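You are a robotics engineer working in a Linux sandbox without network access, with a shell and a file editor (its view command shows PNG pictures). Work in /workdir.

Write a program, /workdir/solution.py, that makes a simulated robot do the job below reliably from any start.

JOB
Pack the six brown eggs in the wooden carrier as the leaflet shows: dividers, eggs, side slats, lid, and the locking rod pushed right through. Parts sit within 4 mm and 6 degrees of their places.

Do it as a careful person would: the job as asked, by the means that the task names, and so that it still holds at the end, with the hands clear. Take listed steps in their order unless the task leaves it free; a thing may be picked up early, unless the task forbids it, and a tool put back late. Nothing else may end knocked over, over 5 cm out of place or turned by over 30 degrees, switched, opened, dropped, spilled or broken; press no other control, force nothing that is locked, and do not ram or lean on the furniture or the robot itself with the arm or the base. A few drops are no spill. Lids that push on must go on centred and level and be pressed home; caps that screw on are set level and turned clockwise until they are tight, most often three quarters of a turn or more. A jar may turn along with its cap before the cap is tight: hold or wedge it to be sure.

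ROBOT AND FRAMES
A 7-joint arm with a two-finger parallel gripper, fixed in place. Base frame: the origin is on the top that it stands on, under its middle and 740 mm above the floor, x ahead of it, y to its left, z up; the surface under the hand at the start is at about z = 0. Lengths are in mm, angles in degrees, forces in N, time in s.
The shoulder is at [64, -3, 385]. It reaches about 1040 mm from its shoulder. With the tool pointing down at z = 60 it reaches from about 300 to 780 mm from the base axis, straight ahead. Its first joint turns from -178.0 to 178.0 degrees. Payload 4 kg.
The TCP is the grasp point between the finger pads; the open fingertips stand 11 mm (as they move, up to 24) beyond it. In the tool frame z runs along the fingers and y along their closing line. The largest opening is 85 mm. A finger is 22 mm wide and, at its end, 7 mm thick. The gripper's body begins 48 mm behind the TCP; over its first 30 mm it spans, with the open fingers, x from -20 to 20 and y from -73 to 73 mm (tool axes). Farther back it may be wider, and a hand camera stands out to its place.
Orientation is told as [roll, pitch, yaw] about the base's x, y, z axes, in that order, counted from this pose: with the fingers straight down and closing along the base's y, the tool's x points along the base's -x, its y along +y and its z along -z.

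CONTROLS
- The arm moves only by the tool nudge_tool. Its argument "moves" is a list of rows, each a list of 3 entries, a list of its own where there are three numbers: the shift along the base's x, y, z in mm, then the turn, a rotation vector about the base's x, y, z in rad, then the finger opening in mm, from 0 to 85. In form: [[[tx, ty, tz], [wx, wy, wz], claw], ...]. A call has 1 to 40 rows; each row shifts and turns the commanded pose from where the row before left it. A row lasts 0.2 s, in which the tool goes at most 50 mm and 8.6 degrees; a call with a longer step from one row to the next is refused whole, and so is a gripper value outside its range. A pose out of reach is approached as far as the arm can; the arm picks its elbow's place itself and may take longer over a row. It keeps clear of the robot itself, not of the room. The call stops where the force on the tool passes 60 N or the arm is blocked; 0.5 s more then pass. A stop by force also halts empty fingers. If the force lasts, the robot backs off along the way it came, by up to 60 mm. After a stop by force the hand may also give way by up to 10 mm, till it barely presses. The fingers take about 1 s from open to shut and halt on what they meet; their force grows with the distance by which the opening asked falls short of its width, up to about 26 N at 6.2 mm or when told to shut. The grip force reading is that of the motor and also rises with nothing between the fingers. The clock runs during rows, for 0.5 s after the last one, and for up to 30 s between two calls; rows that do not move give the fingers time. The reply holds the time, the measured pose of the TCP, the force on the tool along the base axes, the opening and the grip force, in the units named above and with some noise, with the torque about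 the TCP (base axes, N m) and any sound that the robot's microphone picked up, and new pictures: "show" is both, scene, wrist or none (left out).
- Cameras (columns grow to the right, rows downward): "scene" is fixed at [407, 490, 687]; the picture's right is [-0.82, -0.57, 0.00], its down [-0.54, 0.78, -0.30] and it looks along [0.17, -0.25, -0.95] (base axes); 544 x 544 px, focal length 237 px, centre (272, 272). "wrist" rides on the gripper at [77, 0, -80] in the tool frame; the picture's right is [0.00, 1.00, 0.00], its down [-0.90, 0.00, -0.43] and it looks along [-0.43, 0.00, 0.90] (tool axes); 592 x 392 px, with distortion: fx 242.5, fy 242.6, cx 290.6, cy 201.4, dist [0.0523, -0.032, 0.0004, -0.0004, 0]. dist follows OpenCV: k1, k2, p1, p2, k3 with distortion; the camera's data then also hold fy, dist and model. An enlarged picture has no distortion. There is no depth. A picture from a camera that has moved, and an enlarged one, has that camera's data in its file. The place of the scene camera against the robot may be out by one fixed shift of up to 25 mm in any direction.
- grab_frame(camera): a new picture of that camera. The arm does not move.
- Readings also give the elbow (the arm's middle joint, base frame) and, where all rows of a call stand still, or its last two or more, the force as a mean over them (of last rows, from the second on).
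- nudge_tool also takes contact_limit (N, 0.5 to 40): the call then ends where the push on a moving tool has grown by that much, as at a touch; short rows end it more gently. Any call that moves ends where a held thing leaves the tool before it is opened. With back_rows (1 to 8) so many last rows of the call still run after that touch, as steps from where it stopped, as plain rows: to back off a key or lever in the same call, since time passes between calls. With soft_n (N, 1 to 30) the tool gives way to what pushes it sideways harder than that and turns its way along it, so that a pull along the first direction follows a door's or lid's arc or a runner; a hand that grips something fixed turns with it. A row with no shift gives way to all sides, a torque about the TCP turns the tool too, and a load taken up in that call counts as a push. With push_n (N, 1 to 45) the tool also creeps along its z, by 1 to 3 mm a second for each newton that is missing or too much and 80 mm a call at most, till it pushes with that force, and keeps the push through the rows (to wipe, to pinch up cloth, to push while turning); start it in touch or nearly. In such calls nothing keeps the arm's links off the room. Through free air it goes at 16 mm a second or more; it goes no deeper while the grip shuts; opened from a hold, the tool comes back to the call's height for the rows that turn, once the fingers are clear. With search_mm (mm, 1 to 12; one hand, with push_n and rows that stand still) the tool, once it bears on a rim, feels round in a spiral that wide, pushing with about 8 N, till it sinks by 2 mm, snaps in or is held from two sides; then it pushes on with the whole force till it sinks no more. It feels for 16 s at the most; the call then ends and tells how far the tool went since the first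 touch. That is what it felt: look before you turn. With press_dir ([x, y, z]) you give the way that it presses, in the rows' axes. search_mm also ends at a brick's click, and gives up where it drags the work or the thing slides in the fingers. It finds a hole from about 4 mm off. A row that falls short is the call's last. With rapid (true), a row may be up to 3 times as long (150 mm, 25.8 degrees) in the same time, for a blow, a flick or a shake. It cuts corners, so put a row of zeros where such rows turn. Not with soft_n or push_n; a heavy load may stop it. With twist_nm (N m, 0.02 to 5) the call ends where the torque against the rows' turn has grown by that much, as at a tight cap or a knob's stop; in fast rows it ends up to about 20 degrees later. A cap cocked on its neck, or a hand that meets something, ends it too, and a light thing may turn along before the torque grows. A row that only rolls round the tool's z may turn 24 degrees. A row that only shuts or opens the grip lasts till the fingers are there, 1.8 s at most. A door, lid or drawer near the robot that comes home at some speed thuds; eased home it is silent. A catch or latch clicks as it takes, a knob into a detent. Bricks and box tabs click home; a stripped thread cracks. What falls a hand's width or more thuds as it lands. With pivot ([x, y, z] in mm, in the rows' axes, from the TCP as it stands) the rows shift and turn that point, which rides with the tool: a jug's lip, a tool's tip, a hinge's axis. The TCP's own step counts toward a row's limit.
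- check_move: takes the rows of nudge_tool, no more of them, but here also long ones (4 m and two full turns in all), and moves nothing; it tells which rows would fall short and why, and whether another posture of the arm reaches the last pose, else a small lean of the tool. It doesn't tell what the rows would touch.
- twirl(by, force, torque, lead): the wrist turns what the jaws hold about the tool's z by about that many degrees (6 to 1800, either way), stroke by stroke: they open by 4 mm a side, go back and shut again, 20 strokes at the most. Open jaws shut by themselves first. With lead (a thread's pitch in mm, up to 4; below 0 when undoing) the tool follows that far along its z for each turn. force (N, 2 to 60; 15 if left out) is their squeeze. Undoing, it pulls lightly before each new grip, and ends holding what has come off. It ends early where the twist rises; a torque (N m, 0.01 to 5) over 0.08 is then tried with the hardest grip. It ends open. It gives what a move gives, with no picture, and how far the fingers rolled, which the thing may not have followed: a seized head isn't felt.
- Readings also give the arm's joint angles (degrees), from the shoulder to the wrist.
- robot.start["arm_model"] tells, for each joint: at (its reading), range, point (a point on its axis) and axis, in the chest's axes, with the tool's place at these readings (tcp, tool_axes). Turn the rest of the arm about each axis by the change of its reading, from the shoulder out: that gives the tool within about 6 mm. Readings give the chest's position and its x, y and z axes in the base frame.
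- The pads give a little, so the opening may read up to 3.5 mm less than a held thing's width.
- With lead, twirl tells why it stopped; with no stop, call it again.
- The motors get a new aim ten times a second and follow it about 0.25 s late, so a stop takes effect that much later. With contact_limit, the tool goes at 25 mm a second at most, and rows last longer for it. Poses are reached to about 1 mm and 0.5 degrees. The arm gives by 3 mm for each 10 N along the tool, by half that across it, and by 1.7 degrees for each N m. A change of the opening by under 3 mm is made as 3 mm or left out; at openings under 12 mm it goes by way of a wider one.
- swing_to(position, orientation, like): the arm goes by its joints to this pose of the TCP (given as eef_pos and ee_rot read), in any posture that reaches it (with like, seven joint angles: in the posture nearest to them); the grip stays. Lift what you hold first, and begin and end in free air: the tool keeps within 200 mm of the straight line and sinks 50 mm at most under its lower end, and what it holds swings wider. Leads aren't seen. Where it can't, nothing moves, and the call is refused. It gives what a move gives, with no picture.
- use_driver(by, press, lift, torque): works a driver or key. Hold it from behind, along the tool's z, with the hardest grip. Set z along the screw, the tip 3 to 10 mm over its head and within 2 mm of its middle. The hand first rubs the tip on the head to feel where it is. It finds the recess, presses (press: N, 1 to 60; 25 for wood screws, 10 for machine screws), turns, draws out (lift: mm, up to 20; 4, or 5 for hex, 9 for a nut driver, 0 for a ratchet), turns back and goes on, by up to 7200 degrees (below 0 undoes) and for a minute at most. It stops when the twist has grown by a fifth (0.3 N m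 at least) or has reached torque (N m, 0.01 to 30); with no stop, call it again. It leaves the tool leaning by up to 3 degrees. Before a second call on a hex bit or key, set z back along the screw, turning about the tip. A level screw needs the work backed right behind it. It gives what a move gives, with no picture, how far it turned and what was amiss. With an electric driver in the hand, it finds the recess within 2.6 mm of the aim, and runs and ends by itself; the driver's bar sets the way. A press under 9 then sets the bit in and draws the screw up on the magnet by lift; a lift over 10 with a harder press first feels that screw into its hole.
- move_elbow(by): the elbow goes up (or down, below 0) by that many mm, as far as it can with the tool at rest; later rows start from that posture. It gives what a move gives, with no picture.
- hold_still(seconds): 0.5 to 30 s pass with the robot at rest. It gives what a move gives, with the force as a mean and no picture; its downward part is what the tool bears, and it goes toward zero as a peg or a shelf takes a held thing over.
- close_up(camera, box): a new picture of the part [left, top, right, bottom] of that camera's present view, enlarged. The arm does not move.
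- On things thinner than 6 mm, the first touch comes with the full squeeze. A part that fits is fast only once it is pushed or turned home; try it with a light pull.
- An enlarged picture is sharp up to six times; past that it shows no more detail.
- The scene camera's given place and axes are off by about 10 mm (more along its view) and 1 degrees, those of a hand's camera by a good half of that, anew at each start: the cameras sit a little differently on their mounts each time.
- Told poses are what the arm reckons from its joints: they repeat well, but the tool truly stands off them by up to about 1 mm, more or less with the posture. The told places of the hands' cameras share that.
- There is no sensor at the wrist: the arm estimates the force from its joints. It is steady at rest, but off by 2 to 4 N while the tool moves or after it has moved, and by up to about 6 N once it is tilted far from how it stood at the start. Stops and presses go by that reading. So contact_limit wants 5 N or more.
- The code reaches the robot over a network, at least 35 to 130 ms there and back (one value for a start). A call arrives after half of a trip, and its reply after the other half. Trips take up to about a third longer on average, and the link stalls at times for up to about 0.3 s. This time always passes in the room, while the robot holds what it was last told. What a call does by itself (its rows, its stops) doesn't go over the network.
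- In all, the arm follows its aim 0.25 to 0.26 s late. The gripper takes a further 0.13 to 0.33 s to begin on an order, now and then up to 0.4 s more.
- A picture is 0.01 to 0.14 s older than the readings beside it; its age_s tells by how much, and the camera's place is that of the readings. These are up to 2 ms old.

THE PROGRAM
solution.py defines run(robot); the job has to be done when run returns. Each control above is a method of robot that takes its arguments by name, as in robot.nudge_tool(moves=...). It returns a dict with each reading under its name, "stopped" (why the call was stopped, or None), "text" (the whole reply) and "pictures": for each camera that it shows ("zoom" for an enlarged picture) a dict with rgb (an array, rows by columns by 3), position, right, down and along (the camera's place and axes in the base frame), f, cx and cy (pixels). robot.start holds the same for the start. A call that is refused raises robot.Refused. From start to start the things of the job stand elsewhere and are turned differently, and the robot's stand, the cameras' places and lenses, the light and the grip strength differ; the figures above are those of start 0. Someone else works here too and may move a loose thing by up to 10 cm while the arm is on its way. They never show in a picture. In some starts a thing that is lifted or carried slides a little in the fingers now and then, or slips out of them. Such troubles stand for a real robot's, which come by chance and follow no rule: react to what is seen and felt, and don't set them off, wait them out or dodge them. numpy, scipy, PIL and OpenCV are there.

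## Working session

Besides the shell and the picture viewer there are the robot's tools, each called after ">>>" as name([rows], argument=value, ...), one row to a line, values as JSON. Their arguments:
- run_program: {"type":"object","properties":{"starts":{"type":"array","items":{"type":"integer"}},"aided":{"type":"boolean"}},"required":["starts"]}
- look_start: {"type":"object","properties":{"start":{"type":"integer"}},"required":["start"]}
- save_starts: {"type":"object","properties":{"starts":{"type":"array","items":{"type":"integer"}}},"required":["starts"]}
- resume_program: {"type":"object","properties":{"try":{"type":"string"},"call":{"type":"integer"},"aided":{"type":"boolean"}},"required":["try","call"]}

Start 0 reads:
time_s: 0.0
eef_pos: [308.5, 410.1, 321.5]
ee_rot: [0.1, -0.1, 0.0]
ft_force: [0.0, 0.0, 0.0]
torque: [0.0, 0.0, 0.0]
width: 85.1
grasp_force: 0.0
joint angles: [54.1, 27.5, -6.9, 86.7, 3.5, 65.9, 118.3]
elbow: [177.9, 154.2, 758.1]
chest position: [0.1, 0.2, 384.7]
chest axes: [[1.0, -0.0002, 0.0], [0.0002, 1.0, 0.0], [0.0, 0.0, 1.0]]
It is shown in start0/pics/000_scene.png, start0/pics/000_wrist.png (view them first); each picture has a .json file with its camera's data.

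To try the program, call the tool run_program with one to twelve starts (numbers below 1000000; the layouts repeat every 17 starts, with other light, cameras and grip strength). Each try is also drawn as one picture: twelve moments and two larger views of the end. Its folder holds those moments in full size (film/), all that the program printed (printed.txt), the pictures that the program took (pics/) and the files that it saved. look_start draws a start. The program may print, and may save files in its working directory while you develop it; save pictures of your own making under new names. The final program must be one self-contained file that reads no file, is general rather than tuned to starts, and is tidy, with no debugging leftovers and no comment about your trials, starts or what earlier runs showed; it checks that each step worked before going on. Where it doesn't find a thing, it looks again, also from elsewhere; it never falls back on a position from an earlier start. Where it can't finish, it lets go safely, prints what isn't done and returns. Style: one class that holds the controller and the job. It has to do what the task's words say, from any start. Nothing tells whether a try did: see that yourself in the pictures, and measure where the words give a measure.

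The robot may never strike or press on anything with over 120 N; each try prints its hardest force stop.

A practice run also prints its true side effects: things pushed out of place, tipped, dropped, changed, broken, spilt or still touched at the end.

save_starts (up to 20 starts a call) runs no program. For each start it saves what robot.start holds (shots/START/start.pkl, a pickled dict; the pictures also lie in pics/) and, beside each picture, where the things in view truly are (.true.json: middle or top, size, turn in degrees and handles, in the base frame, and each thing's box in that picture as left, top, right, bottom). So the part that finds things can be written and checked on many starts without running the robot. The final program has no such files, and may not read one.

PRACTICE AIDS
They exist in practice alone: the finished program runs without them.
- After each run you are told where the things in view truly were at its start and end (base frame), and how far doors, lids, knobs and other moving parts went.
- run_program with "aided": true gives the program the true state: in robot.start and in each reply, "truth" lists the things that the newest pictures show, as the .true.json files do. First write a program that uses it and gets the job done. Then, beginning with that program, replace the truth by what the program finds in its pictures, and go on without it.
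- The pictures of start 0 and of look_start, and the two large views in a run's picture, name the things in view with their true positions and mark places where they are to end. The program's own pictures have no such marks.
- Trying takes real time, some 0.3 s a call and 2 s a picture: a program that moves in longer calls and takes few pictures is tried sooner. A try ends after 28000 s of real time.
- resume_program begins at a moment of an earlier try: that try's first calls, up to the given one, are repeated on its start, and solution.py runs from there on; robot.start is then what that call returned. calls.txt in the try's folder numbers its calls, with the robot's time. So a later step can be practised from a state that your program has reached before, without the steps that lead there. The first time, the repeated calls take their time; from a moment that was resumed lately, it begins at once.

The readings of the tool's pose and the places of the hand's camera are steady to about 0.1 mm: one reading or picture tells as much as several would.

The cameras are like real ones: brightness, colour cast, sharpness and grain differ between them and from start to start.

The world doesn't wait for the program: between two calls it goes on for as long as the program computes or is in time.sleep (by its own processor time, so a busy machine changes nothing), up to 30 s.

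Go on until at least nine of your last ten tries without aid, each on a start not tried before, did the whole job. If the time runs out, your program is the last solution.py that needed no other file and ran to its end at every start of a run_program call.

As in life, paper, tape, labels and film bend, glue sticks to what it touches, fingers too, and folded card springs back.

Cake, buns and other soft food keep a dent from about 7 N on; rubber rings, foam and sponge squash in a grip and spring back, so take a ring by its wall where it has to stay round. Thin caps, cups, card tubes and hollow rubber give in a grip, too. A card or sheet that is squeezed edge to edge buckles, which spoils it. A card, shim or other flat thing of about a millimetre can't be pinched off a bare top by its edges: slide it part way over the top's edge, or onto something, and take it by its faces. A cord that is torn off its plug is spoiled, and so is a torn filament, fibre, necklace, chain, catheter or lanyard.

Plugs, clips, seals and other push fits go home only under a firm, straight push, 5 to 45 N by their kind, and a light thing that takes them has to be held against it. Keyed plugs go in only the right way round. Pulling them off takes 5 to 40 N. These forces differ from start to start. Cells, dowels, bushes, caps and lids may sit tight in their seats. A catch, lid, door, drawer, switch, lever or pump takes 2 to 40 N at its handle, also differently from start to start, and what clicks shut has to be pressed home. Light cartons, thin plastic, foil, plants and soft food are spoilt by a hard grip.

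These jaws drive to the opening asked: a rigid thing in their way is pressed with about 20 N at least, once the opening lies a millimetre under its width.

```bash
cd /workdir && ls -laR . | head -50 && cat start0/pics/*.json; nproc; free -g; python3 -c "import cv2, scipy, numpy; print(cv2.__version__, scipy.__version__, numpy.__version__)"
```

```text
.:
total 16
drwxr-xr-x  4 agent agent 4096 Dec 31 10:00 .
drwxr-xr-x 22 root  root  4096 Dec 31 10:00 ..
drwxr-xr-x  2 agent agent 4096 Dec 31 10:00 pics
drwxr-xr-x  3 agent agent 4096 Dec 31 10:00 start0

./pics:
total 8
drwxr-xr-x 2 agent agent 4096 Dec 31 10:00 .
drwxr-xr-x 4 agent agent 4096 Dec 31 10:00 ..

./start0:
total 12
drwxr-xr-x 3 agent agent 4096 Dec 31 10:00 .
drwxr-xr-x 4 agent agent 4096 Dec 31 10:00 ..
drwxr-xr-x 2 agent agent 4096 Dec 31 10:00 pics

./start0/pics:
total 816
drwxr-xr-x 2 agent agent   4096 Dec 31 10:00 .
drwxr-xr-x 3 agent agent   4096 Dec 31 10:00 ..
-rw-r--r-- 1 agent agent    196 Jan  1  1970 000_scene.json
-rw-r--r-- 1 agent agent 503682 Jan  1  1970 000_scene.png
-rw-r--r-- 1 agent agent    271 Jan  1  1970 000_wrist.json
-rw-r--r-- 1 agent agent 311353 Jan  1  1970 000_wrist.png
{"position": [407.0, 490.0, 687.0], "right": [-0.8207, -0.5714, 0.0], "down": [-0.5442, 0.7816, -0.3048], "along": [0.1742, -0.2502, -0.9524], "f": 236.8, "cx": 272.0, "cy": 272.0, "age_s": 0.025}{"position": [231.4, 409.0, 401.3], "right": [-0.0005, 1.0, 0.0017], "down": [0.9015, -0.0003, 0.4327], "along": [0.4327, 0.0018, -0.9015], "f": 242.5, "cx": 290.6, "cy": 201.4, "fy": 242.6, "dist": [0.0523, -0.032, 0.0004, -0.0004, 0], "model": "radial", "age_s": 0.045}2
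               total        used        free      shared  buff/cache   available
Mem:               3           0           3           0           0           3
Swap:              0           0           0
4.12.0 1.16.1 2.3.5
```

View /workdir/start0/pics/000_scene.png

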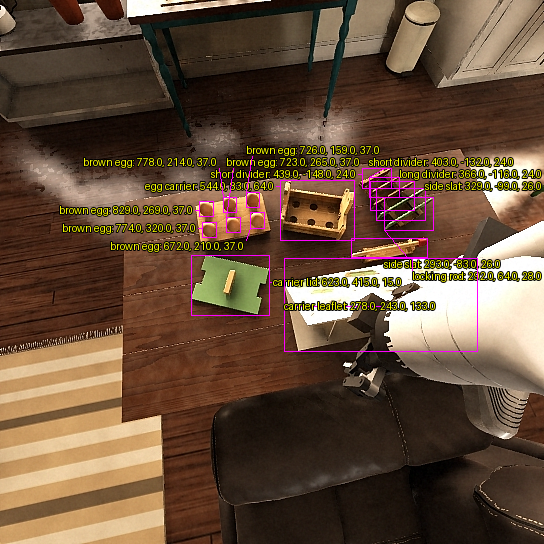

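View /workdir/start0/pics/000_wrist.png

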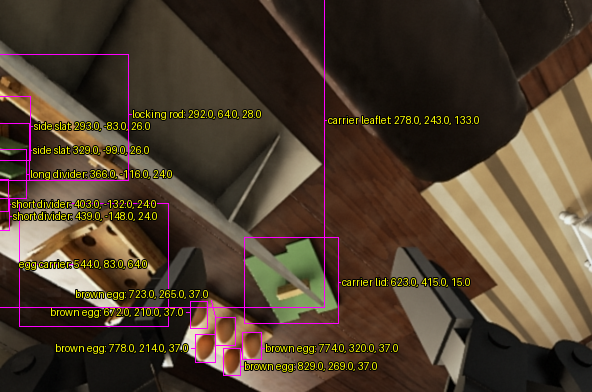

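>>> save_starts(starts=[0,1,2,3,4,5,6,7,8,9,10,11,12,13,14,15,16])

```text
shots/0: start.pkl, pics/000_scene.true.json, pics/000_wrist.true.json
shots/1: start.pkl, pics/000_scene.true.json, pics/000_wrist.true.json
shots/2: start.pkl, pics/000_scene.true.json, pics/000_wrist.true.json
shots/3: start.pkl, pics/000_scene.true.json, pics/000_wrist.true.json
shots/4: start.pkl, pics/000_scene.true.json, pics/000_wrist.true.json
shots/5: start.pkl, pics/000_scene.true.json, pics/000_wrist.true.json
shots/6: start.pkl, pics/000_scene.true.json, pics/000_wrist.true.json
shots/7: start.pkl, pics/000_scene.true.json, pics/000_wrist.true.json
shots/8: start.pkl, pics/000_scene.true.json, pics/000_wrist.true.json
shots/9: start.pkl, pics/000_scene.true.json, pics/000_wrist.true.json
shots/10: start.pkl, pics/000_scene.true.json, pics/000_wrist.true.json
shots/11: start.pkl, pics/000_scene.true.json, pics/000_wrist.true.json
shots/12: start.pkl, pics/000_scene.true.json, pics/000_wrist.true.json
shots/13: start.pkl, pics/000_scene.true.json, pics/000_wrist.true.json
shots/14: start.pkl, pics/000_scene.true.json, pics/000_wrist.true.json
shots/15: start.pkl, pics/000_scene.true.json, pics/000_wrist.true.json
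shots/16: start.pkl, pics/000_scene.true.json, pics/000_wrist.true.json
```

```bash
cd /workdir && ls -R shots | head -30; cat shots/0/pics/*scene*.true.json
```

```text
shots:
0
1
10
11
12
13
14
15
16
2
3
4
5
6
7
8
9

shots/0:
pics
start.pkl

shots/0/pics:
000_scene.json
000_scene.png
000_scene.true.json
000_wrist.json
000_wrist.png
000_wrist.true.json
{"time_s": 0.0, "things": [{"name": "egg carrier", "centre": [544.0, 83.0, 64.0], "size": [190.0, 140.0, 128.0], "yaw": 24.0, "tilt": 0, "foot_top_z": [0.0, 128.0], "box": [280, 180, 354, 240]}, {"name": "long divider", "centre": [366.0, -116.0, 24.0], "size": [169.0, 4.0, 28.0], "yaw": 66.0, "tilt": 0, "foot_top_z": [10.0, 38.0], "box": [370, 181, 414, 210]}, {"name": "short divider", "centre": [439.0, -148.0, 24.0], "size": [110.0, 4.0, 28.0], "yaw": 66.0, "tilt": 180, "foot_top_z": [10.0, 38.0], "box": [362, 168, 391, 188]}, {"name": "side slat", "centre": [329.0, -99.0, 26.0], "size": [180.0, 5.0, 31.0], "yaw": 66.0, "tilt": 0, "foot_top_z": [10.0, 41.0], "box": [376, 188, 425, 220]}, {"name": "short divider", "centre": [403.0, -132.0, 24.0], "size": [110.0, 4.0, 28.0], "yaw": 66.0, "tilt": 180, "foot_top_z": [10.0, 38.0], "box": [369, 177, 399, 197]}, {"name": "side slat", "centre": [293.0, -83.0, 26.0], "size": [180.0, 5.0, 31.0], "yaw": 66.0, "tilt": 0, "foot_top_z": [10.0, 41.0], "box": [384, 197, 433, 230]}, {"name": "brown egg", "centre": [672.0, 210.0, 37.0], "size": [43.0, 43.0, 56.0], "yaw": 47.0, "tilt": 1, "foot_top_z": [8.0, 66.0], "box": [250, 212, 264, 228]}, {"name": "brown egg", "centre": [723.0, 265.0, 37.0], "size": [43.0, 43.0, 56.0], "yaw": 47.0, "tilt": 1, "foot_top_z": [8.0, 66.0], "box": [226, 217, 240, 232]}, {"name": "brown egg", "centre": [774.0, 320.0, 37.0], "size": [43.0, 43.0, 56.0], "yaw":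 47.0, "tilt": 1, "foot_top_z": [8.0, 66.0], "box": [202, 222, 216, 237]}, {"name": "brown egg", "centre": [726.0, 159.0, 37.0], "size": [43.0, 43.0, 56.0], "yaw": 47.0, "tilt": 1, "foot_top_z": [8.0, 66.0], "box": [246, 192, 259, 207]}, {"name": "brown egg", "centre": [778.0, 214.0, 37.0], "size": [43.0, 43.0, 56.0], "yaw": 47.0, "tilt": 1, "foot_top_z": [8.0, 66.0], "box": [223, 197, 236, 212]}, {"name": "brown egg", "centre": [829.0, 269.0, 37.0], "size": [43.0, 43.0, 56.0], "yaw": 47.0, "tilt": 1, "foot_top_z": [8.0, 66.0], "box": [199, 201, 213, 216]}, {"name": "carrier lid", "centre": [623.0, 415.0, 15.0], "size": [200.0, 140.0, 30.0], "yaw": 21.0, "tilt": 0, "foot_top_z": [0.0, 30.0], "box": [191, 255, 269, 315]}, {"name": "locking rod", "centre": [292.0, 64.0, 28.0], "size": [24.0, 24.0, 230.0], "yaw": -44.0, "tilt": 90, "foot_top_z": [15.0, 41.0], "box": [351, 238, 427, 257]}, {"name": "carrier leaflet", "centre": [278.0, 243.0, 133.0], "size": [420.0, 193.0, 265.0], "yaw": 45.0, "tilt": 0, "foot_top_z": [0.0, 265.0], "box": [284, 258, 477, 351]}]}
```

```bash
cd /workdir && python3 -c "
import json,pickle
for s in range(17):
    d=pickle.load(open(f'shots/{s}/start.pkl','rb'))
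    t=json.load(open(f'shots/{s}/pics/000_scene.true.json'))['things']
    print('==',s,d['eef_pos'],d['ee_rot'],'cam',d['pictures']['scene']['position'],d['pictures']['scene']['along'],d['pictures']['scene']['f'],d['pictures']['scene']['rgb'].shape,d['pictures']['wrist']['rgb'].shape,d['pictures']['wrist']['f'])
    print('   ',' | '.join(f\"{x['name'].split()[-1] if 'divider' not in x['name'] else x['name'].split()[0]} {int(x['centre'][0])},{int(x['centre'][1])},{int(x['centre'][2])} y{int(x['yaw'])} t{x['tilt']}\" for x in t))
print(d.keys())
print(d['text'])
print(d['arm_model'])
"
```

```text
== 0 [308.5, 410.1, 321.5] [0.1, -0.1, 0.0] cam [407. 490. 687.] [ 0.1742 -0.2502 -0.9524] 236.8 (544, 544, 3) (392, 592, 3) 242.5
    carrier 544,83,64 y24 t0 | long 366,-116,24 y66 t0 | short 439,-148,24 y66 t180 | slat 329,-99,26 y66 t0 | short 403,-132,24 y66 t180 | slat 293,-83,26 y66 t0 | egg 672,210,37 y47 t1 | egg 723,265,37 y47 t1 | egg 774,320,37 y47 t1 | egg 726,159,37 y47 t1 | egg 778,214,37 y47 t1 | egg 829,269,37 y47 t1 | lid 623,415,15 y21 t0 | rod 292,64,28 y-44 t90 | leaflet 278,243,133 y45 t0
== 1 [281.1, 364.0, 345.3] [0.0, 0.0, 0.0] cam [401.3 488.2 686.9] [ 0.0339 -0.2954 -0.9548] 247.3 (544, 544, 3) (392, 592, 3) 242.5
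    carrier 451,47,64 y51 t0 | long 326,-171,24 y49 t0 | short 387,-223,24 y49 t180 | slat 296,-145,26 y49 t0 | short 356,-197,24 y49 t180 | slat 265,-119,26 y49 t0 | egg 648,182,37 y31 t1 | egg 712,222,37 y31 t1 | egg 776,261,37 y31 t1 | egg 687,119,37 y31 t1 | egg 751,158,37 y31 t1 | egg 815,197,37 y31 t1 | lid 628,348,15 y45 t0 | rod 252,22,28 y-48 t90 | leaflet 300,288,133 y46 t0
== 2 [444.0, 313.0, 313.0] [0.0, 0.0, 0.0] cam [ 233.5 -618.3  704.7] [ 0.3369  0.7906 -0.5114] 203.8 (544, 544, 3) (392, 592, 3) 242.5
    carrier 503,100,64 y40 t0 | long 360,-98,24 y71 t0 | short 435,-125,24 y71 t180 | slat 322,-85,26 y71 t0 | short 398,-112,24 y71 t180 | slat 284,-72,26 y71 t0 | egg 679,211,37 y42 t1 | egg 735,261,37 y42 t1 | egg 791,311,37 y42 t1 | egg 729,155,37 y42 t1 | egg 785,205,37 y42 t1 | egg 841,255,37 y42 t1 | lid 603,317,15 y44 t0 | rod 208,0,28 y-42 t90 | leaflet 307,294,133 y45 t0 | board 760,233,7 y42 t0
== 3 [542.8, 32.7, 288.1] [0.1, -0.2, 0.0] cam [ 404.7 -620.   539. ] [ 0.1185  0.7478 -0.6532] 247.3 (544, 544, 3) (392, 592, 3) 242.5
    carrier 507,86,64 y52 t0 | long 378,-115,24 y32 t0 | short 421,-183,24 y32 t180 | slat 357,-81,26 y32 t0 | short 400,-149,24 y32 t180 | slat 335,-48,26 y32 t0 | egg 685,176,37 y48 t1 | egg 735,232,37 y48 t1 | egg 786,287,37 y48 t1 | egg 740,126,37 y48 t1 | egg 791,181,37 y48 t1 | egg 841,236,37 y48 t1 | lid 656,356,15 y44 t0 | rod 232,16,28 y-56 t90 | board 378,-115,9 y32 t0 | board 762,206,7 y48 t0
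== 4 [354.8, 411.9, 322.2] [0.1, 0.0, 0.0] cam [  59.9 -471.9  698.3] [ 0.2457  0.6998 -0.6708] 247.8 (544, 544, 3) (392, 592, 3) 242.5
    carrier 483,117,64 y29 t0 | long 341,-148,24 y71 t0 | short 417,-174,24 y71 t180 | slat 303,-136,26 y71 t0 | short 379,-161,24 y71 t180 | slat 265,-123,26 y71 t0 | egg 680,197,37 y46 t1 | egg 732,251,37 y46 t1 | egg 785,305,37 y46 t1 | egg 733,145,37 y46 t1 | egg 786,199,37 y46 t1 | egg 838,252,37 y46 t1 | lid 634,424,15 y24 t0 | rod 200,-55,28 y-48 t90 | leaflet 279,254,133 y51 t0
== 5 [353.0, 264.9, 269.2] [0.0, 0.0, 0.0] cam [  55.  -624.2  694.9] [ 0.1234  0.6438 -0.7552] 211.1 (544, 544, 3) (392, 592, 3) 242.5
    carrier 447,58,64 y17 t0 | long 297,-185,24 y47 t0 | short 355,-240,24 y47 t180 | slat 267,-158,26 y47 t0 | short 326,-213,24 y47 t180 | slat 238,-131,26 y47 t0 | egg 637,171,37 y35 t1 | egg 698,214,37 y35 t1 | egg 759,258,37 y35 t1 | egg 680,110,37 y35 t1 | egg 741,153,37 y35 t1 | egg 802,196,37 y35 t1 | lid 613,348,15 y42 t0 | rod 186,-48,28 y-45 t90 | leaflet 275,283,133 y46 t0 | rest 185,-48,15 y45 t0
== 6 [438.6, 337.1, 260.2] [0.0, 0.0, 0.0] cam [ 408.3 -620.3  539.5] [ 0.2055  0.7403 -0.6401] 234.0 (544, 544, 3) (392, 592, 3) 242.5
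    carrier 486,70,64 y47 t0 | long 350,-117,24 y25 t0 | short 384,-189,24 y25 t180 | slat 333,-81,26 y25 t0 | short 367,-153,24 y25 t180 | slat 316,-45,26 y25 t0 | egg 673,204,37 y47 t1 | egg 724,259,37 y47 t1 | egg 776,314,37 y47 t1 | egg 728,153,37 y47 t1 | egg 779,208,37 y47 t1 | egg 830,262,37 y47 t1 | lid 563,315,15 y50 t0 | rod 237,13,28 y-30 t90 | leaflet 291,348,133 y44 t0 | board 751,233,7 y47 t0
== 7 [529.3, -123.8, 300.6] [0.0, 0.0, 0.1] cam [404.6 620.2 538.7] [ 0.1158 -0.7424 -0.6599] 261.0 (544, 544, 3) (392, 592, 3) 242.5
    carrier 493,37,64 y73 t0 | long 341,-185,24 y50 t0 | short 403,-237,24 y50 t180 | slat 310,-160,26 y50 t0 | short 372,-211,24 y50 t180 | slat 279,-134,26 y50 t0 | egg 655,153,37 y50 t1 | egg 703,211,37 y50 t1 | egg 750,268,37 y50 t1 | egg 713,105,37 y50 t1 | egg 761,163,37 y50 t1 | egg 808,221,37 y50 t1 | lid 622,341,15 y43 t0 | rod 165,-91,28 y-44 t90 | board 341,-185,9 y50 t0
== 8 [523.0, 258.6, 267.6] [0.1, -0.1, 0.0] cam [236.2 624.5 538.8] [ 0.4031 -0.6372 -0.6569] 273.3 (544, 544, 3) (392, 592, 3) 242.5
    carrier 470,81,64 y24 t0 | long 319,-140,24 y29 t0 | short 358,-210,24 y29 t180 | slat 299,-106,26 y29 t0 | short 338,-175,24 y29 t180 | slat 279,-71,26 y29 t0 | egg 642,147,37 y49 t1 | egg 691,203,37 y49 t1 | egg 741,259,37 y49 t1 | egg 698,97,37 y49 t1 | egg 748,153,37 y49 t1 | egg 797,210,37 y49 t1 | lid 626,390,15 y21 t0 | rod 227,25,28 y-43 t90 | leaflet 238,292,133 y49 t0 | board 719,178,7 y49 t0
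== 9 [371.1, 371.4, 302.6] [0.0, 0.0, 0.0] cam [ 234.2 -472.4  539.8] [ 0.3561  0.6877 -0.6327] 231.5 (544, 544, 3) (392, 592, 3) 242.5
    carrier 450,64,64 y34 t0 | long 363,-175,24 y48 t0 | short 423,-228,24 y48 t180 | slat 334,-148,26 y48 t0 | short 393,-201,24 y48 t180 | slat 304,-121,26 y48 t0 | egg 658,158,37 y51 t1 | egg 705,217,37 y51 t1 | egg 752,275,37 y51 t1 | egg 716,111,37 y51 t1 | egg 763,170,37 y51 t1 | egg 810,228,37 y51 t1 | lid 655,364,15 y39 t0 | rod 226,-110,28 y-41 t90 | leaflet 338,353,133 y38 t0
== 10 [528.9, 125.8, 329.1] [0.0, -0.1, 0.1] cam [408.3 477.5 693.1] [ 0.2075 -0.5615 -0.801 ] 231.1 (544, 544, 3) (392, 592, 3) 242.5
    carrier 488,32,64 y47 t0 | long 332,-226,24 y44 t0 | short 388,-283,24 y44 t180 | slat 304,-197,26 y44 t0 | short 360,-254,24 y44 t180 | slat 276,-169,26 y44 t0 | egg 692,107,37 y45 t1 | egg 745,160,37 y45 t1 | egg 798,212,37 y45 t1 | egg 745,53,37 y45 t1 | egg 798,106,37 y45 t1 | egg 851,159,37 y45 t1 | lid 685,340,15 y53 t0 | rod 227,-60,28 y-21 t90 | leaflet 386,352,133 y50 t0 | board 771,133,7 y45 t0
== 11 [501.6, -210.3, 304.2] [0.0, -0.1, 0.1] cam [236.6 473.7 539.9] [ 0.4142 -0.655  -0.632 ] 246.7 (544, 544, 3) (392, 592, 3) 242.5
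    carrier 495,8,64 y24 t0 | long 337,-190,24 y56 t0 | short 403,-235,24 y56 t180 | slat 304,-168,26 y56 t0 | short 370,-213,24 y56 t180 | slat 271,-145,26 y56 t0 | egg 690,117,37 y57 t1 | egg 730,180,37 y57 t1 | egg 771,243,37 y57 t1 | egg 753,76,37 y57 t1 | egg 793,139,37 y57 t1 | egg 834,202,37 y57 t1 | lid 621,311,15 y46 t0 | rod 186,-72,28 y-52 t90 | board 337,-190,9 y56 t0
== 12 [312.3, 457.5, 294.5] [0.0, 0.0, 0.0] cam [408.2 485.8 688.6] [ 0.2068 -0.3538 -0.9122] 259.0 (544, 544, 3) (392, 592, 3) 242.5
    carrier 468,121,64 y47 t0 | long 340,-176,24 y59 t0 | short 409,-217,24 y59 t180 | slat 305,-156,26 y59 t0 | short 374,-196,24 y59 t180 | slat 271,-135,26 y59 t0 | egg 636,167,37 y45 t1 | egg 689,220,37 y45 t1 | egg 743,273,37 y45 t1 | egg 689,114,37 y45 t1 | egg 742,167,37 y45 t1 | egg 796,219,37 y45 t1 | lid 633,361,15 y38 t0 | rod 257,-40,28 y-45 t90 | leaflet 268,300,133 y41 t0
== 13 [428.0, 123.5, 263.5] [0.0, 0.0, 0.0] cam [ 225.7 -617.7  702.1] [ 0.144   0.8053 -0.5751] 256.4 (544, 544, 3) (392, 592, 3) 242.5
    carrier 487,74,64 y68 t0 | long 300,-199,24 y43 t0 | short 354,-258,24 y43 t180 | slat 273,-169,26 y43 t0 | short 327,-228,24 y43 t180 | slat 246,-140,26 y43 t0 | egg 665,166,37 y55 t1 | egg 708,227,37 y55 t1 | egg 752,288,37 y55 t1 | egg 726,122,37 y55 t1 | egg 770,184,37 y55 t1 | egg 813,245,37 y55 t1 | lid 604,343,15 y42 t0 | rod 225,14,28 y-48 t90 | leaflet 281,326,133 y48 t0 | rest 224,14,15 y42 t0
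== 14 [571.5, -53.2, 285.5] [0.2, -0.1, -0.2] cam [234.2 474.  538.2] [ 0.3545 -0.6486 -0.6735] 241.4 (544, 544, 3) (392, 592, 3) 242.5
    carrier 480,89,64 y71 t0 | long 300,-210,24 y55 t0 | short 366,-256,24 y55 t180 | slat 267,-188,26 y55 t0 | short 333,-233,24 y55 t180 | slat 234,-165,26 y55 t0 | egg 666,166,37 y55 t1 | egg 709,227,37 y55 t1 | egg 753,288,37 y55 t1 | egg 727,122,37 y55 t1 | egg 771,184,37 y55 t1 | egg 814,245,37 y55 t1 | lid 587,320,15 y47 t0 | rod 198,-43,28 y-56 t90 | board 740,205,7 y55 t0 | board 300,-210,9 y55 t0
== 15 [540.6, 57.9, 297.5] [0.1, -0.1, 0.0] cam [404.4 621.  537.8] [ 0.1105 -0.723  -0.682 ] 210.4 (544, 544, 3) (392, 592, 3) 242.5
    carrier 488,83,64 y50 t0 | long 325,-191,24 y39 t0 | short 376,-253,24 y39 t180 | slat 300,-160,26 y39 t0 | short 351,-222,24 y39 t180 | slat 274,-129,26 y39 t0 | egg 658,166,37 y37 t1 | egg 718,211,37 y37 t1 | egg 778,256,37 y37 t1 | egg 703,106,37 y37 t1 | egg 763,151,37 y37 t1 | egg 823,196,37 y37 t1 | lid 621,329,15 y38 t0 | rod 195,-125,28 y-45 t90 | board 740,181,7 y37 t0 | leaflet 258,292,133 y43 t0
== 16 [394.9, 370.6, 291.9] [0.0, 0.0, 0.0] cam [ 237.8 -472.2  702.4] [ 0.4444  0.693  -0.5677] 205.8 (544, 544, 3) (392, 592, 3) 242.5
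    carrier 452,74,64 y34 t0 | long 325,-144,24 y54 t0 | short 390,-190,24 y54 t180 | slat 293,-120,26 y54 t0 | short 358,-167,24 y54 t180 | slat 261,-97,26 y54 t0 | egg 644,154,37 y52 t1 | egg 690,213,37 y52 t1 | egg 736,272,37 y52 t1 | egg 703,108,37 y52 t1 | egg 749,167,37 y52 t1 | egg 795,226,37 y52 t1 | lid 574,333,15 y46 t0 | rod 202,-56,28 y-42 t90 | leaflet 259,304,133 y49 t0
dict_keys(['stopped', 'text', 'time_s', 'eef_pos', 'ee_rot', 'ft_force', 'torque', 'width', 'grasp_force', 'joint angles', 'elbow', 'chest position', 'chest axes', 'pictures', 'arm_model'])
time_s: 0.0
eef_pos: [394.9, 370.6, 291.9]
ee_rot: [0.0, 0.0, 0.0]
ft_force: [0.0, 0.0, 0.0]
torque: [0.0, 0.0, 0.0]
width: 85.0
grasp_force: 0.0
joint angles: [43.0, 31.8, -7.6, 85.3, 4.4, 63.2, 128.5]
elbow: [224.9, 147.0, 743.0]
chest position: [0.0, 0.1, 384.8]
chest axes: [[1.0, 0.0, 0.0], [0.0, 1.0, 0.0], [0.0, 0.0, 1.0]]
{'at': [43.01, 31.79, -7.56, 85.32, 4.44, 63.19, 128.54], 'range': [[-175.0, 175.0], [-126.0, 126.0], [-175.0, 175.0], [2.0, 145.0], [-175.0, 175.0], [-117.0, 117.0], [-175.0, 175.0]], 'point': [[60.0, 0.0, -128.3], [63.7, -3.9, 0.0], [149.1, 67.0, 178.8], [225.3, 146.8, 358.1], [336.4, 296.4, 264.5], [395.1, 370.4, 216.7], [394.9, 370.5, 49.2]], 'axis': [[0.0, 0.0, 1.0], [-0.6821, 0.7313, 0.0], [-0.3853, -0.3594, -0.85], [-0.758, 0.6486, 0.0693], [-0.556, -0.698, 0.4512], [-0.7821, 0.6231, 0.0002], [0.0003, 0.0001, 1.0]], 'slides': [False, False, False, False, False, False, False], 'tcp': [394.9, 370.5, -92.8], 'tool_axes': [[-1.0, 0.0, 0.0003], [0.0, 1.0, -0.0001], [-0.0003, -0.0001, -1.0]]}
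```

```bash
cd /workdir && mkdir -p tmp && python3 -c "
import pickle,numpy as np,cv2
ims=[pickle.load(open(f'shots/{s}/start.pkl','rb'))['pictures']['scene']['rgb'] for s in range(1,7)]
ims=[cv2.resize(i,(544,544)) for i in ims]
cv2.imwrite('tmp/m.png',np.vstack([np.hstack(ims[:3]),np.hstack(ims[3:])])[:,:,::-1])
"
```

```text
(no output)
```

View /workdir/tmp/m.png

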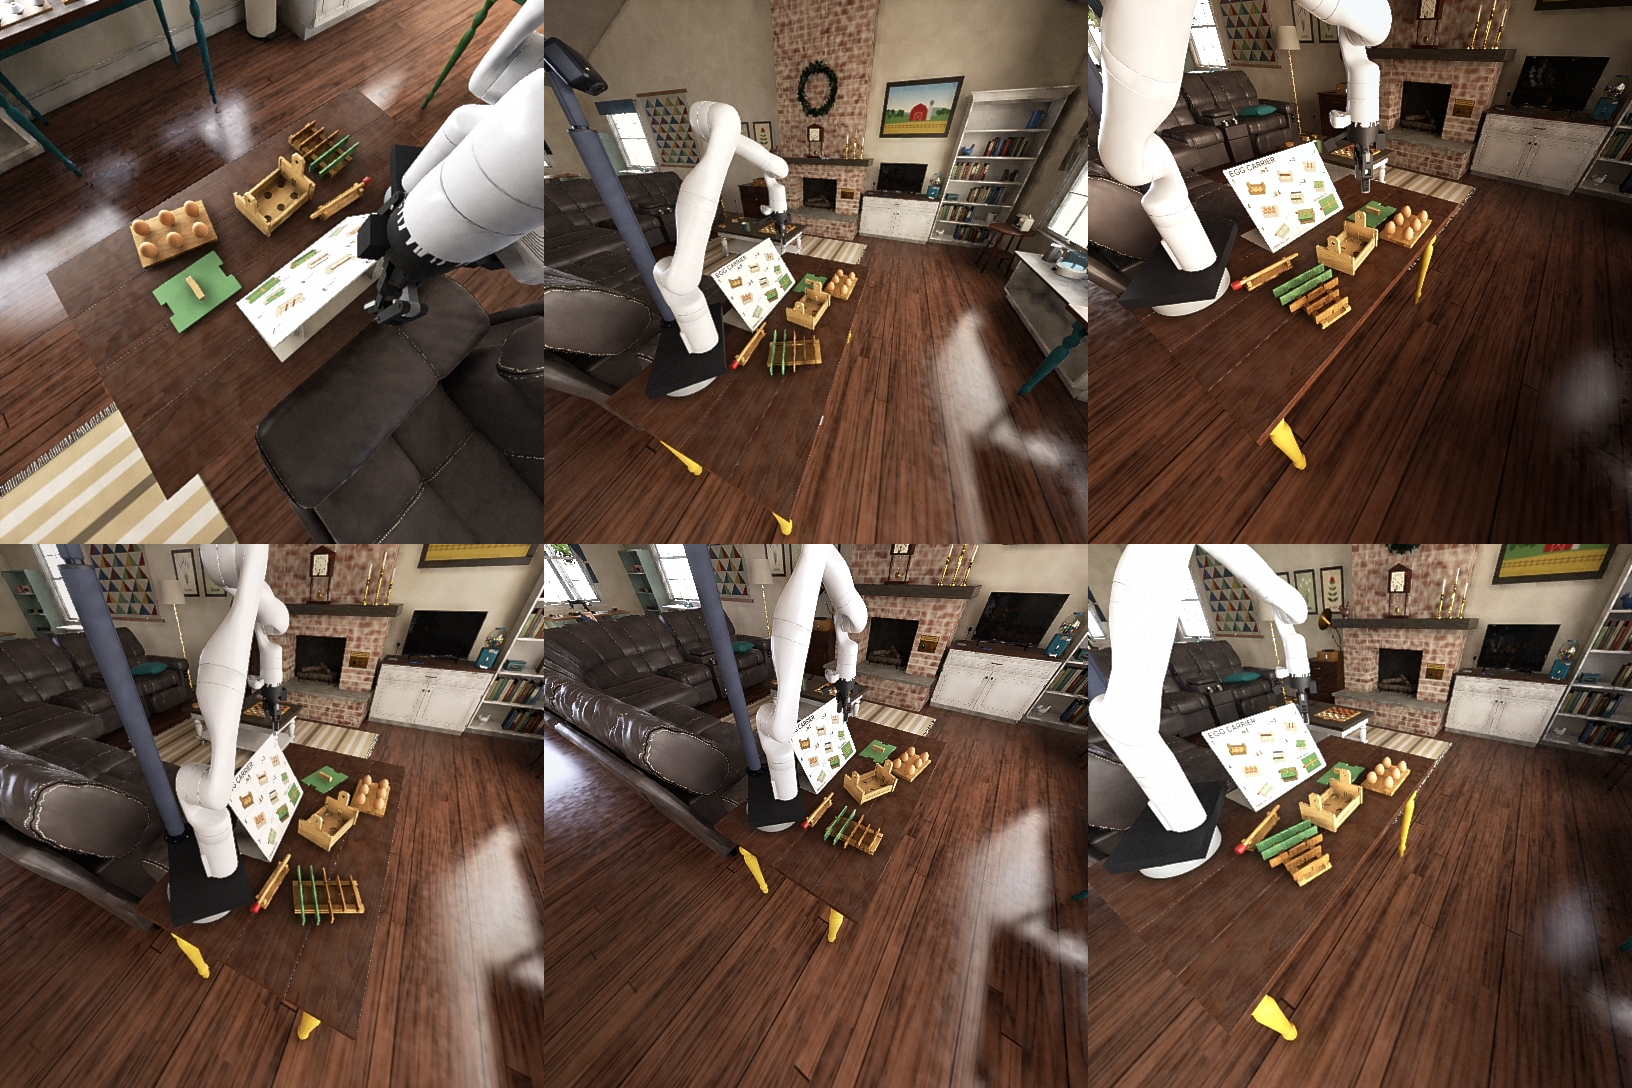

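```bash
cd /workdir && cat > solution.py <<'E'
import numpy as np, pickle
def run(robot):
    out={}
    for n,b in dict(leaf=[130,135,260,265],l1=[135,150,205,220],l2=[185,140,255,210],l3=[155,190,225,260],l4=[190,170,260,240],car=[215,205,305,295],rack=[180,250,270,340],rod=[135,230,225,320],egg=[255,180,345,270]).items():
        r=robot.close_up(camera='scene',box=b)
        out[n]=r
        print(n,r['text'],{k:(v if k!='rgb' else v.shape) for k,v in r['pictures']['zoom'].items()})
    print(robot.start.get('truth'))
    print([m for m in dir(robot) if not m.startswith('_')])
    pickle.dump(out,open('out.pkl','wb'))
E
```

```text
(no output)
```

>>> run_program(starts=[3], aided=true)

```text
start 3: the program ran to its end; ended at 1 s after 9 calls; force stops 0; side effects: none; picture: runs/002_start3/film.png
truly, at the start (base frame, mm): egg carrier middle [507.0, 86.0, 64.0], turned 52.0 degrees; long divider middle [378.0, -115.0, 24.0], turned 32.0 degrees; short divider middle [421.0, -183.0, 24.0], turned 32.0 degrees; side slat middle [357.0, -81.0, 26.0], turned 32.0 degrees; short divider middle [400.0, -149.0, 24.0], turned 32.0 degrees; side slat middle [335.0, -48.0, 26.0], turned 32.0 degrees; brown egg middle [685.0, 176.0, 37.0], turned 48.0 degrees; brown egg middle [735.0, 232.0, 37.0], turned 48.0 degrees; brown egg middle [786.0, 287.0, 37.0], turned 48.0 degrees; brown egg middle [740.0, 126.0, 37.0], turned 48.0 degrees; brown egg middle [791.0, 181.0, 37.0], turned 48.0 degrees; brown egg middle [841.0, 236.0, 37.0], turned 48.0 degrees; carrier lid middle [656.0, 356.0, 15.0], turned 44.0 degrees; locking rod middle [232.0, 16.0, 28.0], turned -56.0 degrees; slotted board middle [378.0, -115.0, 9.0], turned 32.0 degrees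; egg board middle [762.0, 206.0, 7.0], turned 48.0 degrees
truly, at the end (base frame, mm): egg carrier middle [507.0, 86.0, 64.0], turned 52.0 degrees; long divider middle [378.0, -115.0, 24.0], turned 32.0 degrees; short divider middle [421.0, -183.0, 24.0], turned 32.0 degrees; side slat middle [357.0, -81.0, 26.0], turned 32.0 degrees; short divider middle [400.0, -149.0, 24.0], turned 32.0 degrees; side slat middle [335.0, -48.0, 26.0], turned 32.0 degrees; brown egg middle [685.0, 176.0, 37.0], turned 48.0 degrees; brown egg middle [735.0, 232.0, 37.0], turned 48.0 degrees; brown egg middle [786.0, 287.0, 37.0], turned 48.0 degrees; brown egg middle [740.0, 126.0, 37.0], turned 48.0 degrees; brown egg middle [791.0, 181.0, 37.0], turned 48.0 degrees; brown egg middle [841.0, 236.0, 37.0], turned 48.0 degrees; carrier lid middle [656.0, 356.0, 15.0], turned 44.0 degrees; locking rod middle [232.0, 16.0, 28.0], turned -56.0 degrees; slotted board middle [378.0, -115.0, 9.0], turned 32.0 degrees; egg board middle [762.0, 206.0, 7.0], turned 48.0 degrees
t has an f, cx and cy of its own {'position': array([ 404.7, -620. ,  539. ]), 'right': array([ 0.9877, -0.1565,  0.    ]), 'down': array([-0.1022, -0.6452, -0.7572]), 'along': array([ 0.1185,  0.7478, -0.6532]), 'f': 1494.6, 'cx': 102.8, 'cy': 556.1, 'age_s': 0.046, 'rgb': (544, 544, 3)}
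[{'name': 'egg carrier', 'centre': [507.0, 86.0, 64.0], 'size': [190.0, 140.0, 128.0], 'yaw': 52.0, 'tilt': 0, 'foot_top_z': [0.0, 128.0]}, {'name': 'long divider', 'centre': [378.0, -115.0, 24.0], 'size': [169.0, 4.0, 28.0], 'yaw': 32.0, 'tilt': 0, 'foot_top_z': [10.0, 38.0]}, {'name': 'short divider', 'centre': [421.0, -183.0, 24.0], 'size': [110.0, 4.0, 28.0], 'yaw': 32.0, 'tilt': 180, 'foot_top_z': [10.0, 38.0]}, {'name': 'side slat', 'centre': [357.0, -81.0, 26.0], 'size': [180.0, 5.0, 31.0], 'yaw': 32.0, 'tilt': 0, 'foot_top_z': [10.0, 41.0]}, {'name': 'short divider', 'centre': [400.0, -149.0, 24.0], 'size': [110.0, 4.0, 28.0], 'yaw': 32.0, 'tilt': 180, 'foot_top_z': [10.0, 38.0]}, {'name': 'side slat', 'centre': [335.0, -48.0, 26.0], 'size': [180.0, 5.0, 31.0], 'yaw': 32.0, 'tilt': 0, 'foot_top_z': [10.0, 41.0]}, {'name': 'brown egg', 'centre': [685.0, 176.0, 37.0], 'size': [43.0, 43.0, 56.0], 'yaw': 48.0, 'tilt': 1, 'foot_top_z': [8.0, 66.0]}, {'name': 'brown egg', 'centre': [735.0, 232.0, 37.0], 'size': [43.0, 43.0, 56.0], 'yaw': 48.0, 'tilt': 1, 'foot_top_z': [8.0, 66.0]}, {'name': 'brown egg', 'centre': [786.0, 287.0, 37.0], 'size': [43.0, 43.0, 56.0], 'yaw': 48.0, 'tilt': 1, 'foot_top_z': [8.0, 66.0]}, {'name': 'brown egg', 'centre': [740.0, 126.0, 37.0], 'size': [43.0, 43.0, 56.0], 'yaw': 48.0, 'tilt': 1, 'foot_top_z': [8.0, 66.0]}, {'name': 'brown egg', 'centre': [791.0, 181.0, 37.0], 'size': [43.0, 43.0, 56.0], 'yaw': 48.0, 'tilt': 1, 'foot_top_z': [8.0, 66.0]}, {'name': 'brown egg', 'centre': [841.0, 236.0, 37.0], 'size': [43.0, 43.0, 56.0], 'yaw': 48.0, 'tilt': 1, 'foot_top_z': [8.0, 66.0]}, {'name': 'carrier lid', 'centre': [656.0, 356.0, 15.0], 'size': [200.0, 140.0, 30.0], 'yaw': 44.0, 'tilt': 0, 'foot_top_z': [0.0, 30.0]}, {'name': 'locking rod', 'centre':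 [232.0, 16.0, 28.0], 'size': [24.0, 24.0, 230.0], 'yaw': -56.0, 'tilt': 90, 'foot_top_z': [15.0, 41.0]}, {'name': 'slotted board', 'centre': [378.0, -115.0, 9.0], 'size': [100.0, 200.0, 18.0], 'yaw': 32.0, 'tilt': 0, 'foot_top_z': [0.0, 18.0]}, {'name': 'egg board', 'centre': [762.0, 206.0, 7.0], 'size': [220.0, 140.0, 14.0], 'yaw': 48.0, 'tilt': 0, 'foot_top_z': [0.0, 14.0]}]
['Refused', 'start']
```

```bash
cd /workdir; ls runs runs/002_start3 runs/002_start3/pics; head -c 700 runs/002_start3/printed.txt; cat runs/002_start3/calls.txt | head -3
```

```text
runs:
002_start3

runs/002_start3:
calls.txt
film
film.png
out.pkl
pics
printed.txt
solution.py

runs/002_start3/pics:
000_scene.json
000_scene.png
000_wrist.json
000_wrist.png
001_zoom.json
001_zoom.png
002_zoom.json
002_zoom.png
003_zoom.json
003_zoom.png
004_zoom.json
004_zoom.png
005_zoom.json
005_zoom.png
006_zoom.json
006_zoom.png
007_zoom.json
007_zoom.png
008_zoom.json
008_zoom.png
009_zoom.json
009_zoom.png
leaf 4.18 times; it has an f, cx and cy of its own {'position': array([ 404.7, -620. ,  539. ]), 'right': array([ 0.9877, -0.1565,  0.    ]), 'down': array([-0.1022, -0.6452, -0.7572]), 'along': array([ 0.1185,  0.7478, -0.6532]), 'f': 1034.7, 'cx': 594.2, 'cy': 573.3, 'age_s': 0.049, 'rgb': (544, 544, 3)}
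l1 7.77 times; it has an f, cx and cy of its own {'position': array([ 404.7, -620. ,  539. ]), 'right': array([ 0.9877, -0.1565,  0.    ]), 'down': array([-0.1022, -0.6452, -0.7572]), 'along': array([ 0.1185,  0.7478, -0.6532]), 'f': 1921.6, 'cx': 1064.7, 'cy': 948.1, 'age_s': 0.026, 'rgb': (544, 544, 3)}
l2 7.77 times; it has an f, cx and cy of its own {'position': array([ 404.7, -620. , 1 0.1 s close_up
2 0.2 s close_up
3 0.3 s close_up
```

```bash
cd /workdir && cat > mont.py <<'E'
import sys,cv2,numpy as np
# usage: mont.py out cols scale files...
out,cols,sc=sys.argv[1],int(sys.argv[2]),float(sys.argv[3])
ims=[cv2.imread(f) for f in sys.argv[4:]]
ims=[cv2.resize(i,None,fx=sc,fy=sc,interpolation=cv2.INTER_CUBIC if sc>1 else cv2.INTER_AREA) for i in ims]
h=max(i.shape[0] for i in ims);w=max(i.shape[1] for i in ims)
rows=(len(ims)+cols-1)//cols
M=np.zeros((rows*h,cols*w,3),np.uint8)
for k,i in enumerate(ims):
    M[k//cols*h:k//cols*h+i.shape[0],k%cols*w:k%cols*w+i.shape[1]]=i
cv2.imwrite(out,M,[cv2.IMWRITE_JPEG_QUALITY,90] if out.endswith('jpg') else [])
E
python3 mont.py tmp/m.jpg 2 1 runs/002_start3/pics/00{2,3,4,5}_zoom.png
```

```text
(no output)
```

View /workdir/tmp/m.jpg

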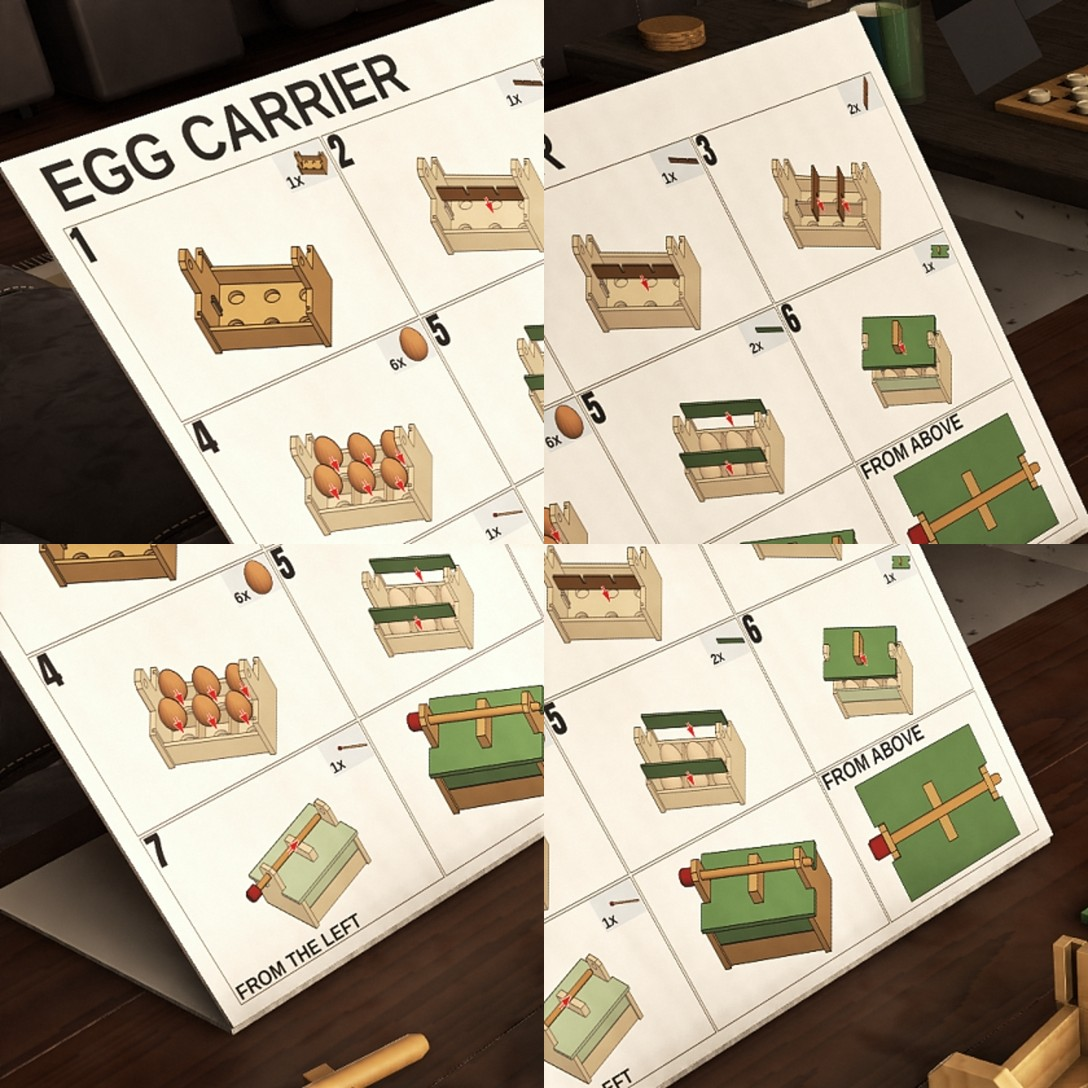

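```bash
cd /workdir && python3 mont.py tmp/m.jpg 2 1 runs/002_start3/pics/00{6,7,8,9}_zoom.png
```

```text
(no output)
```

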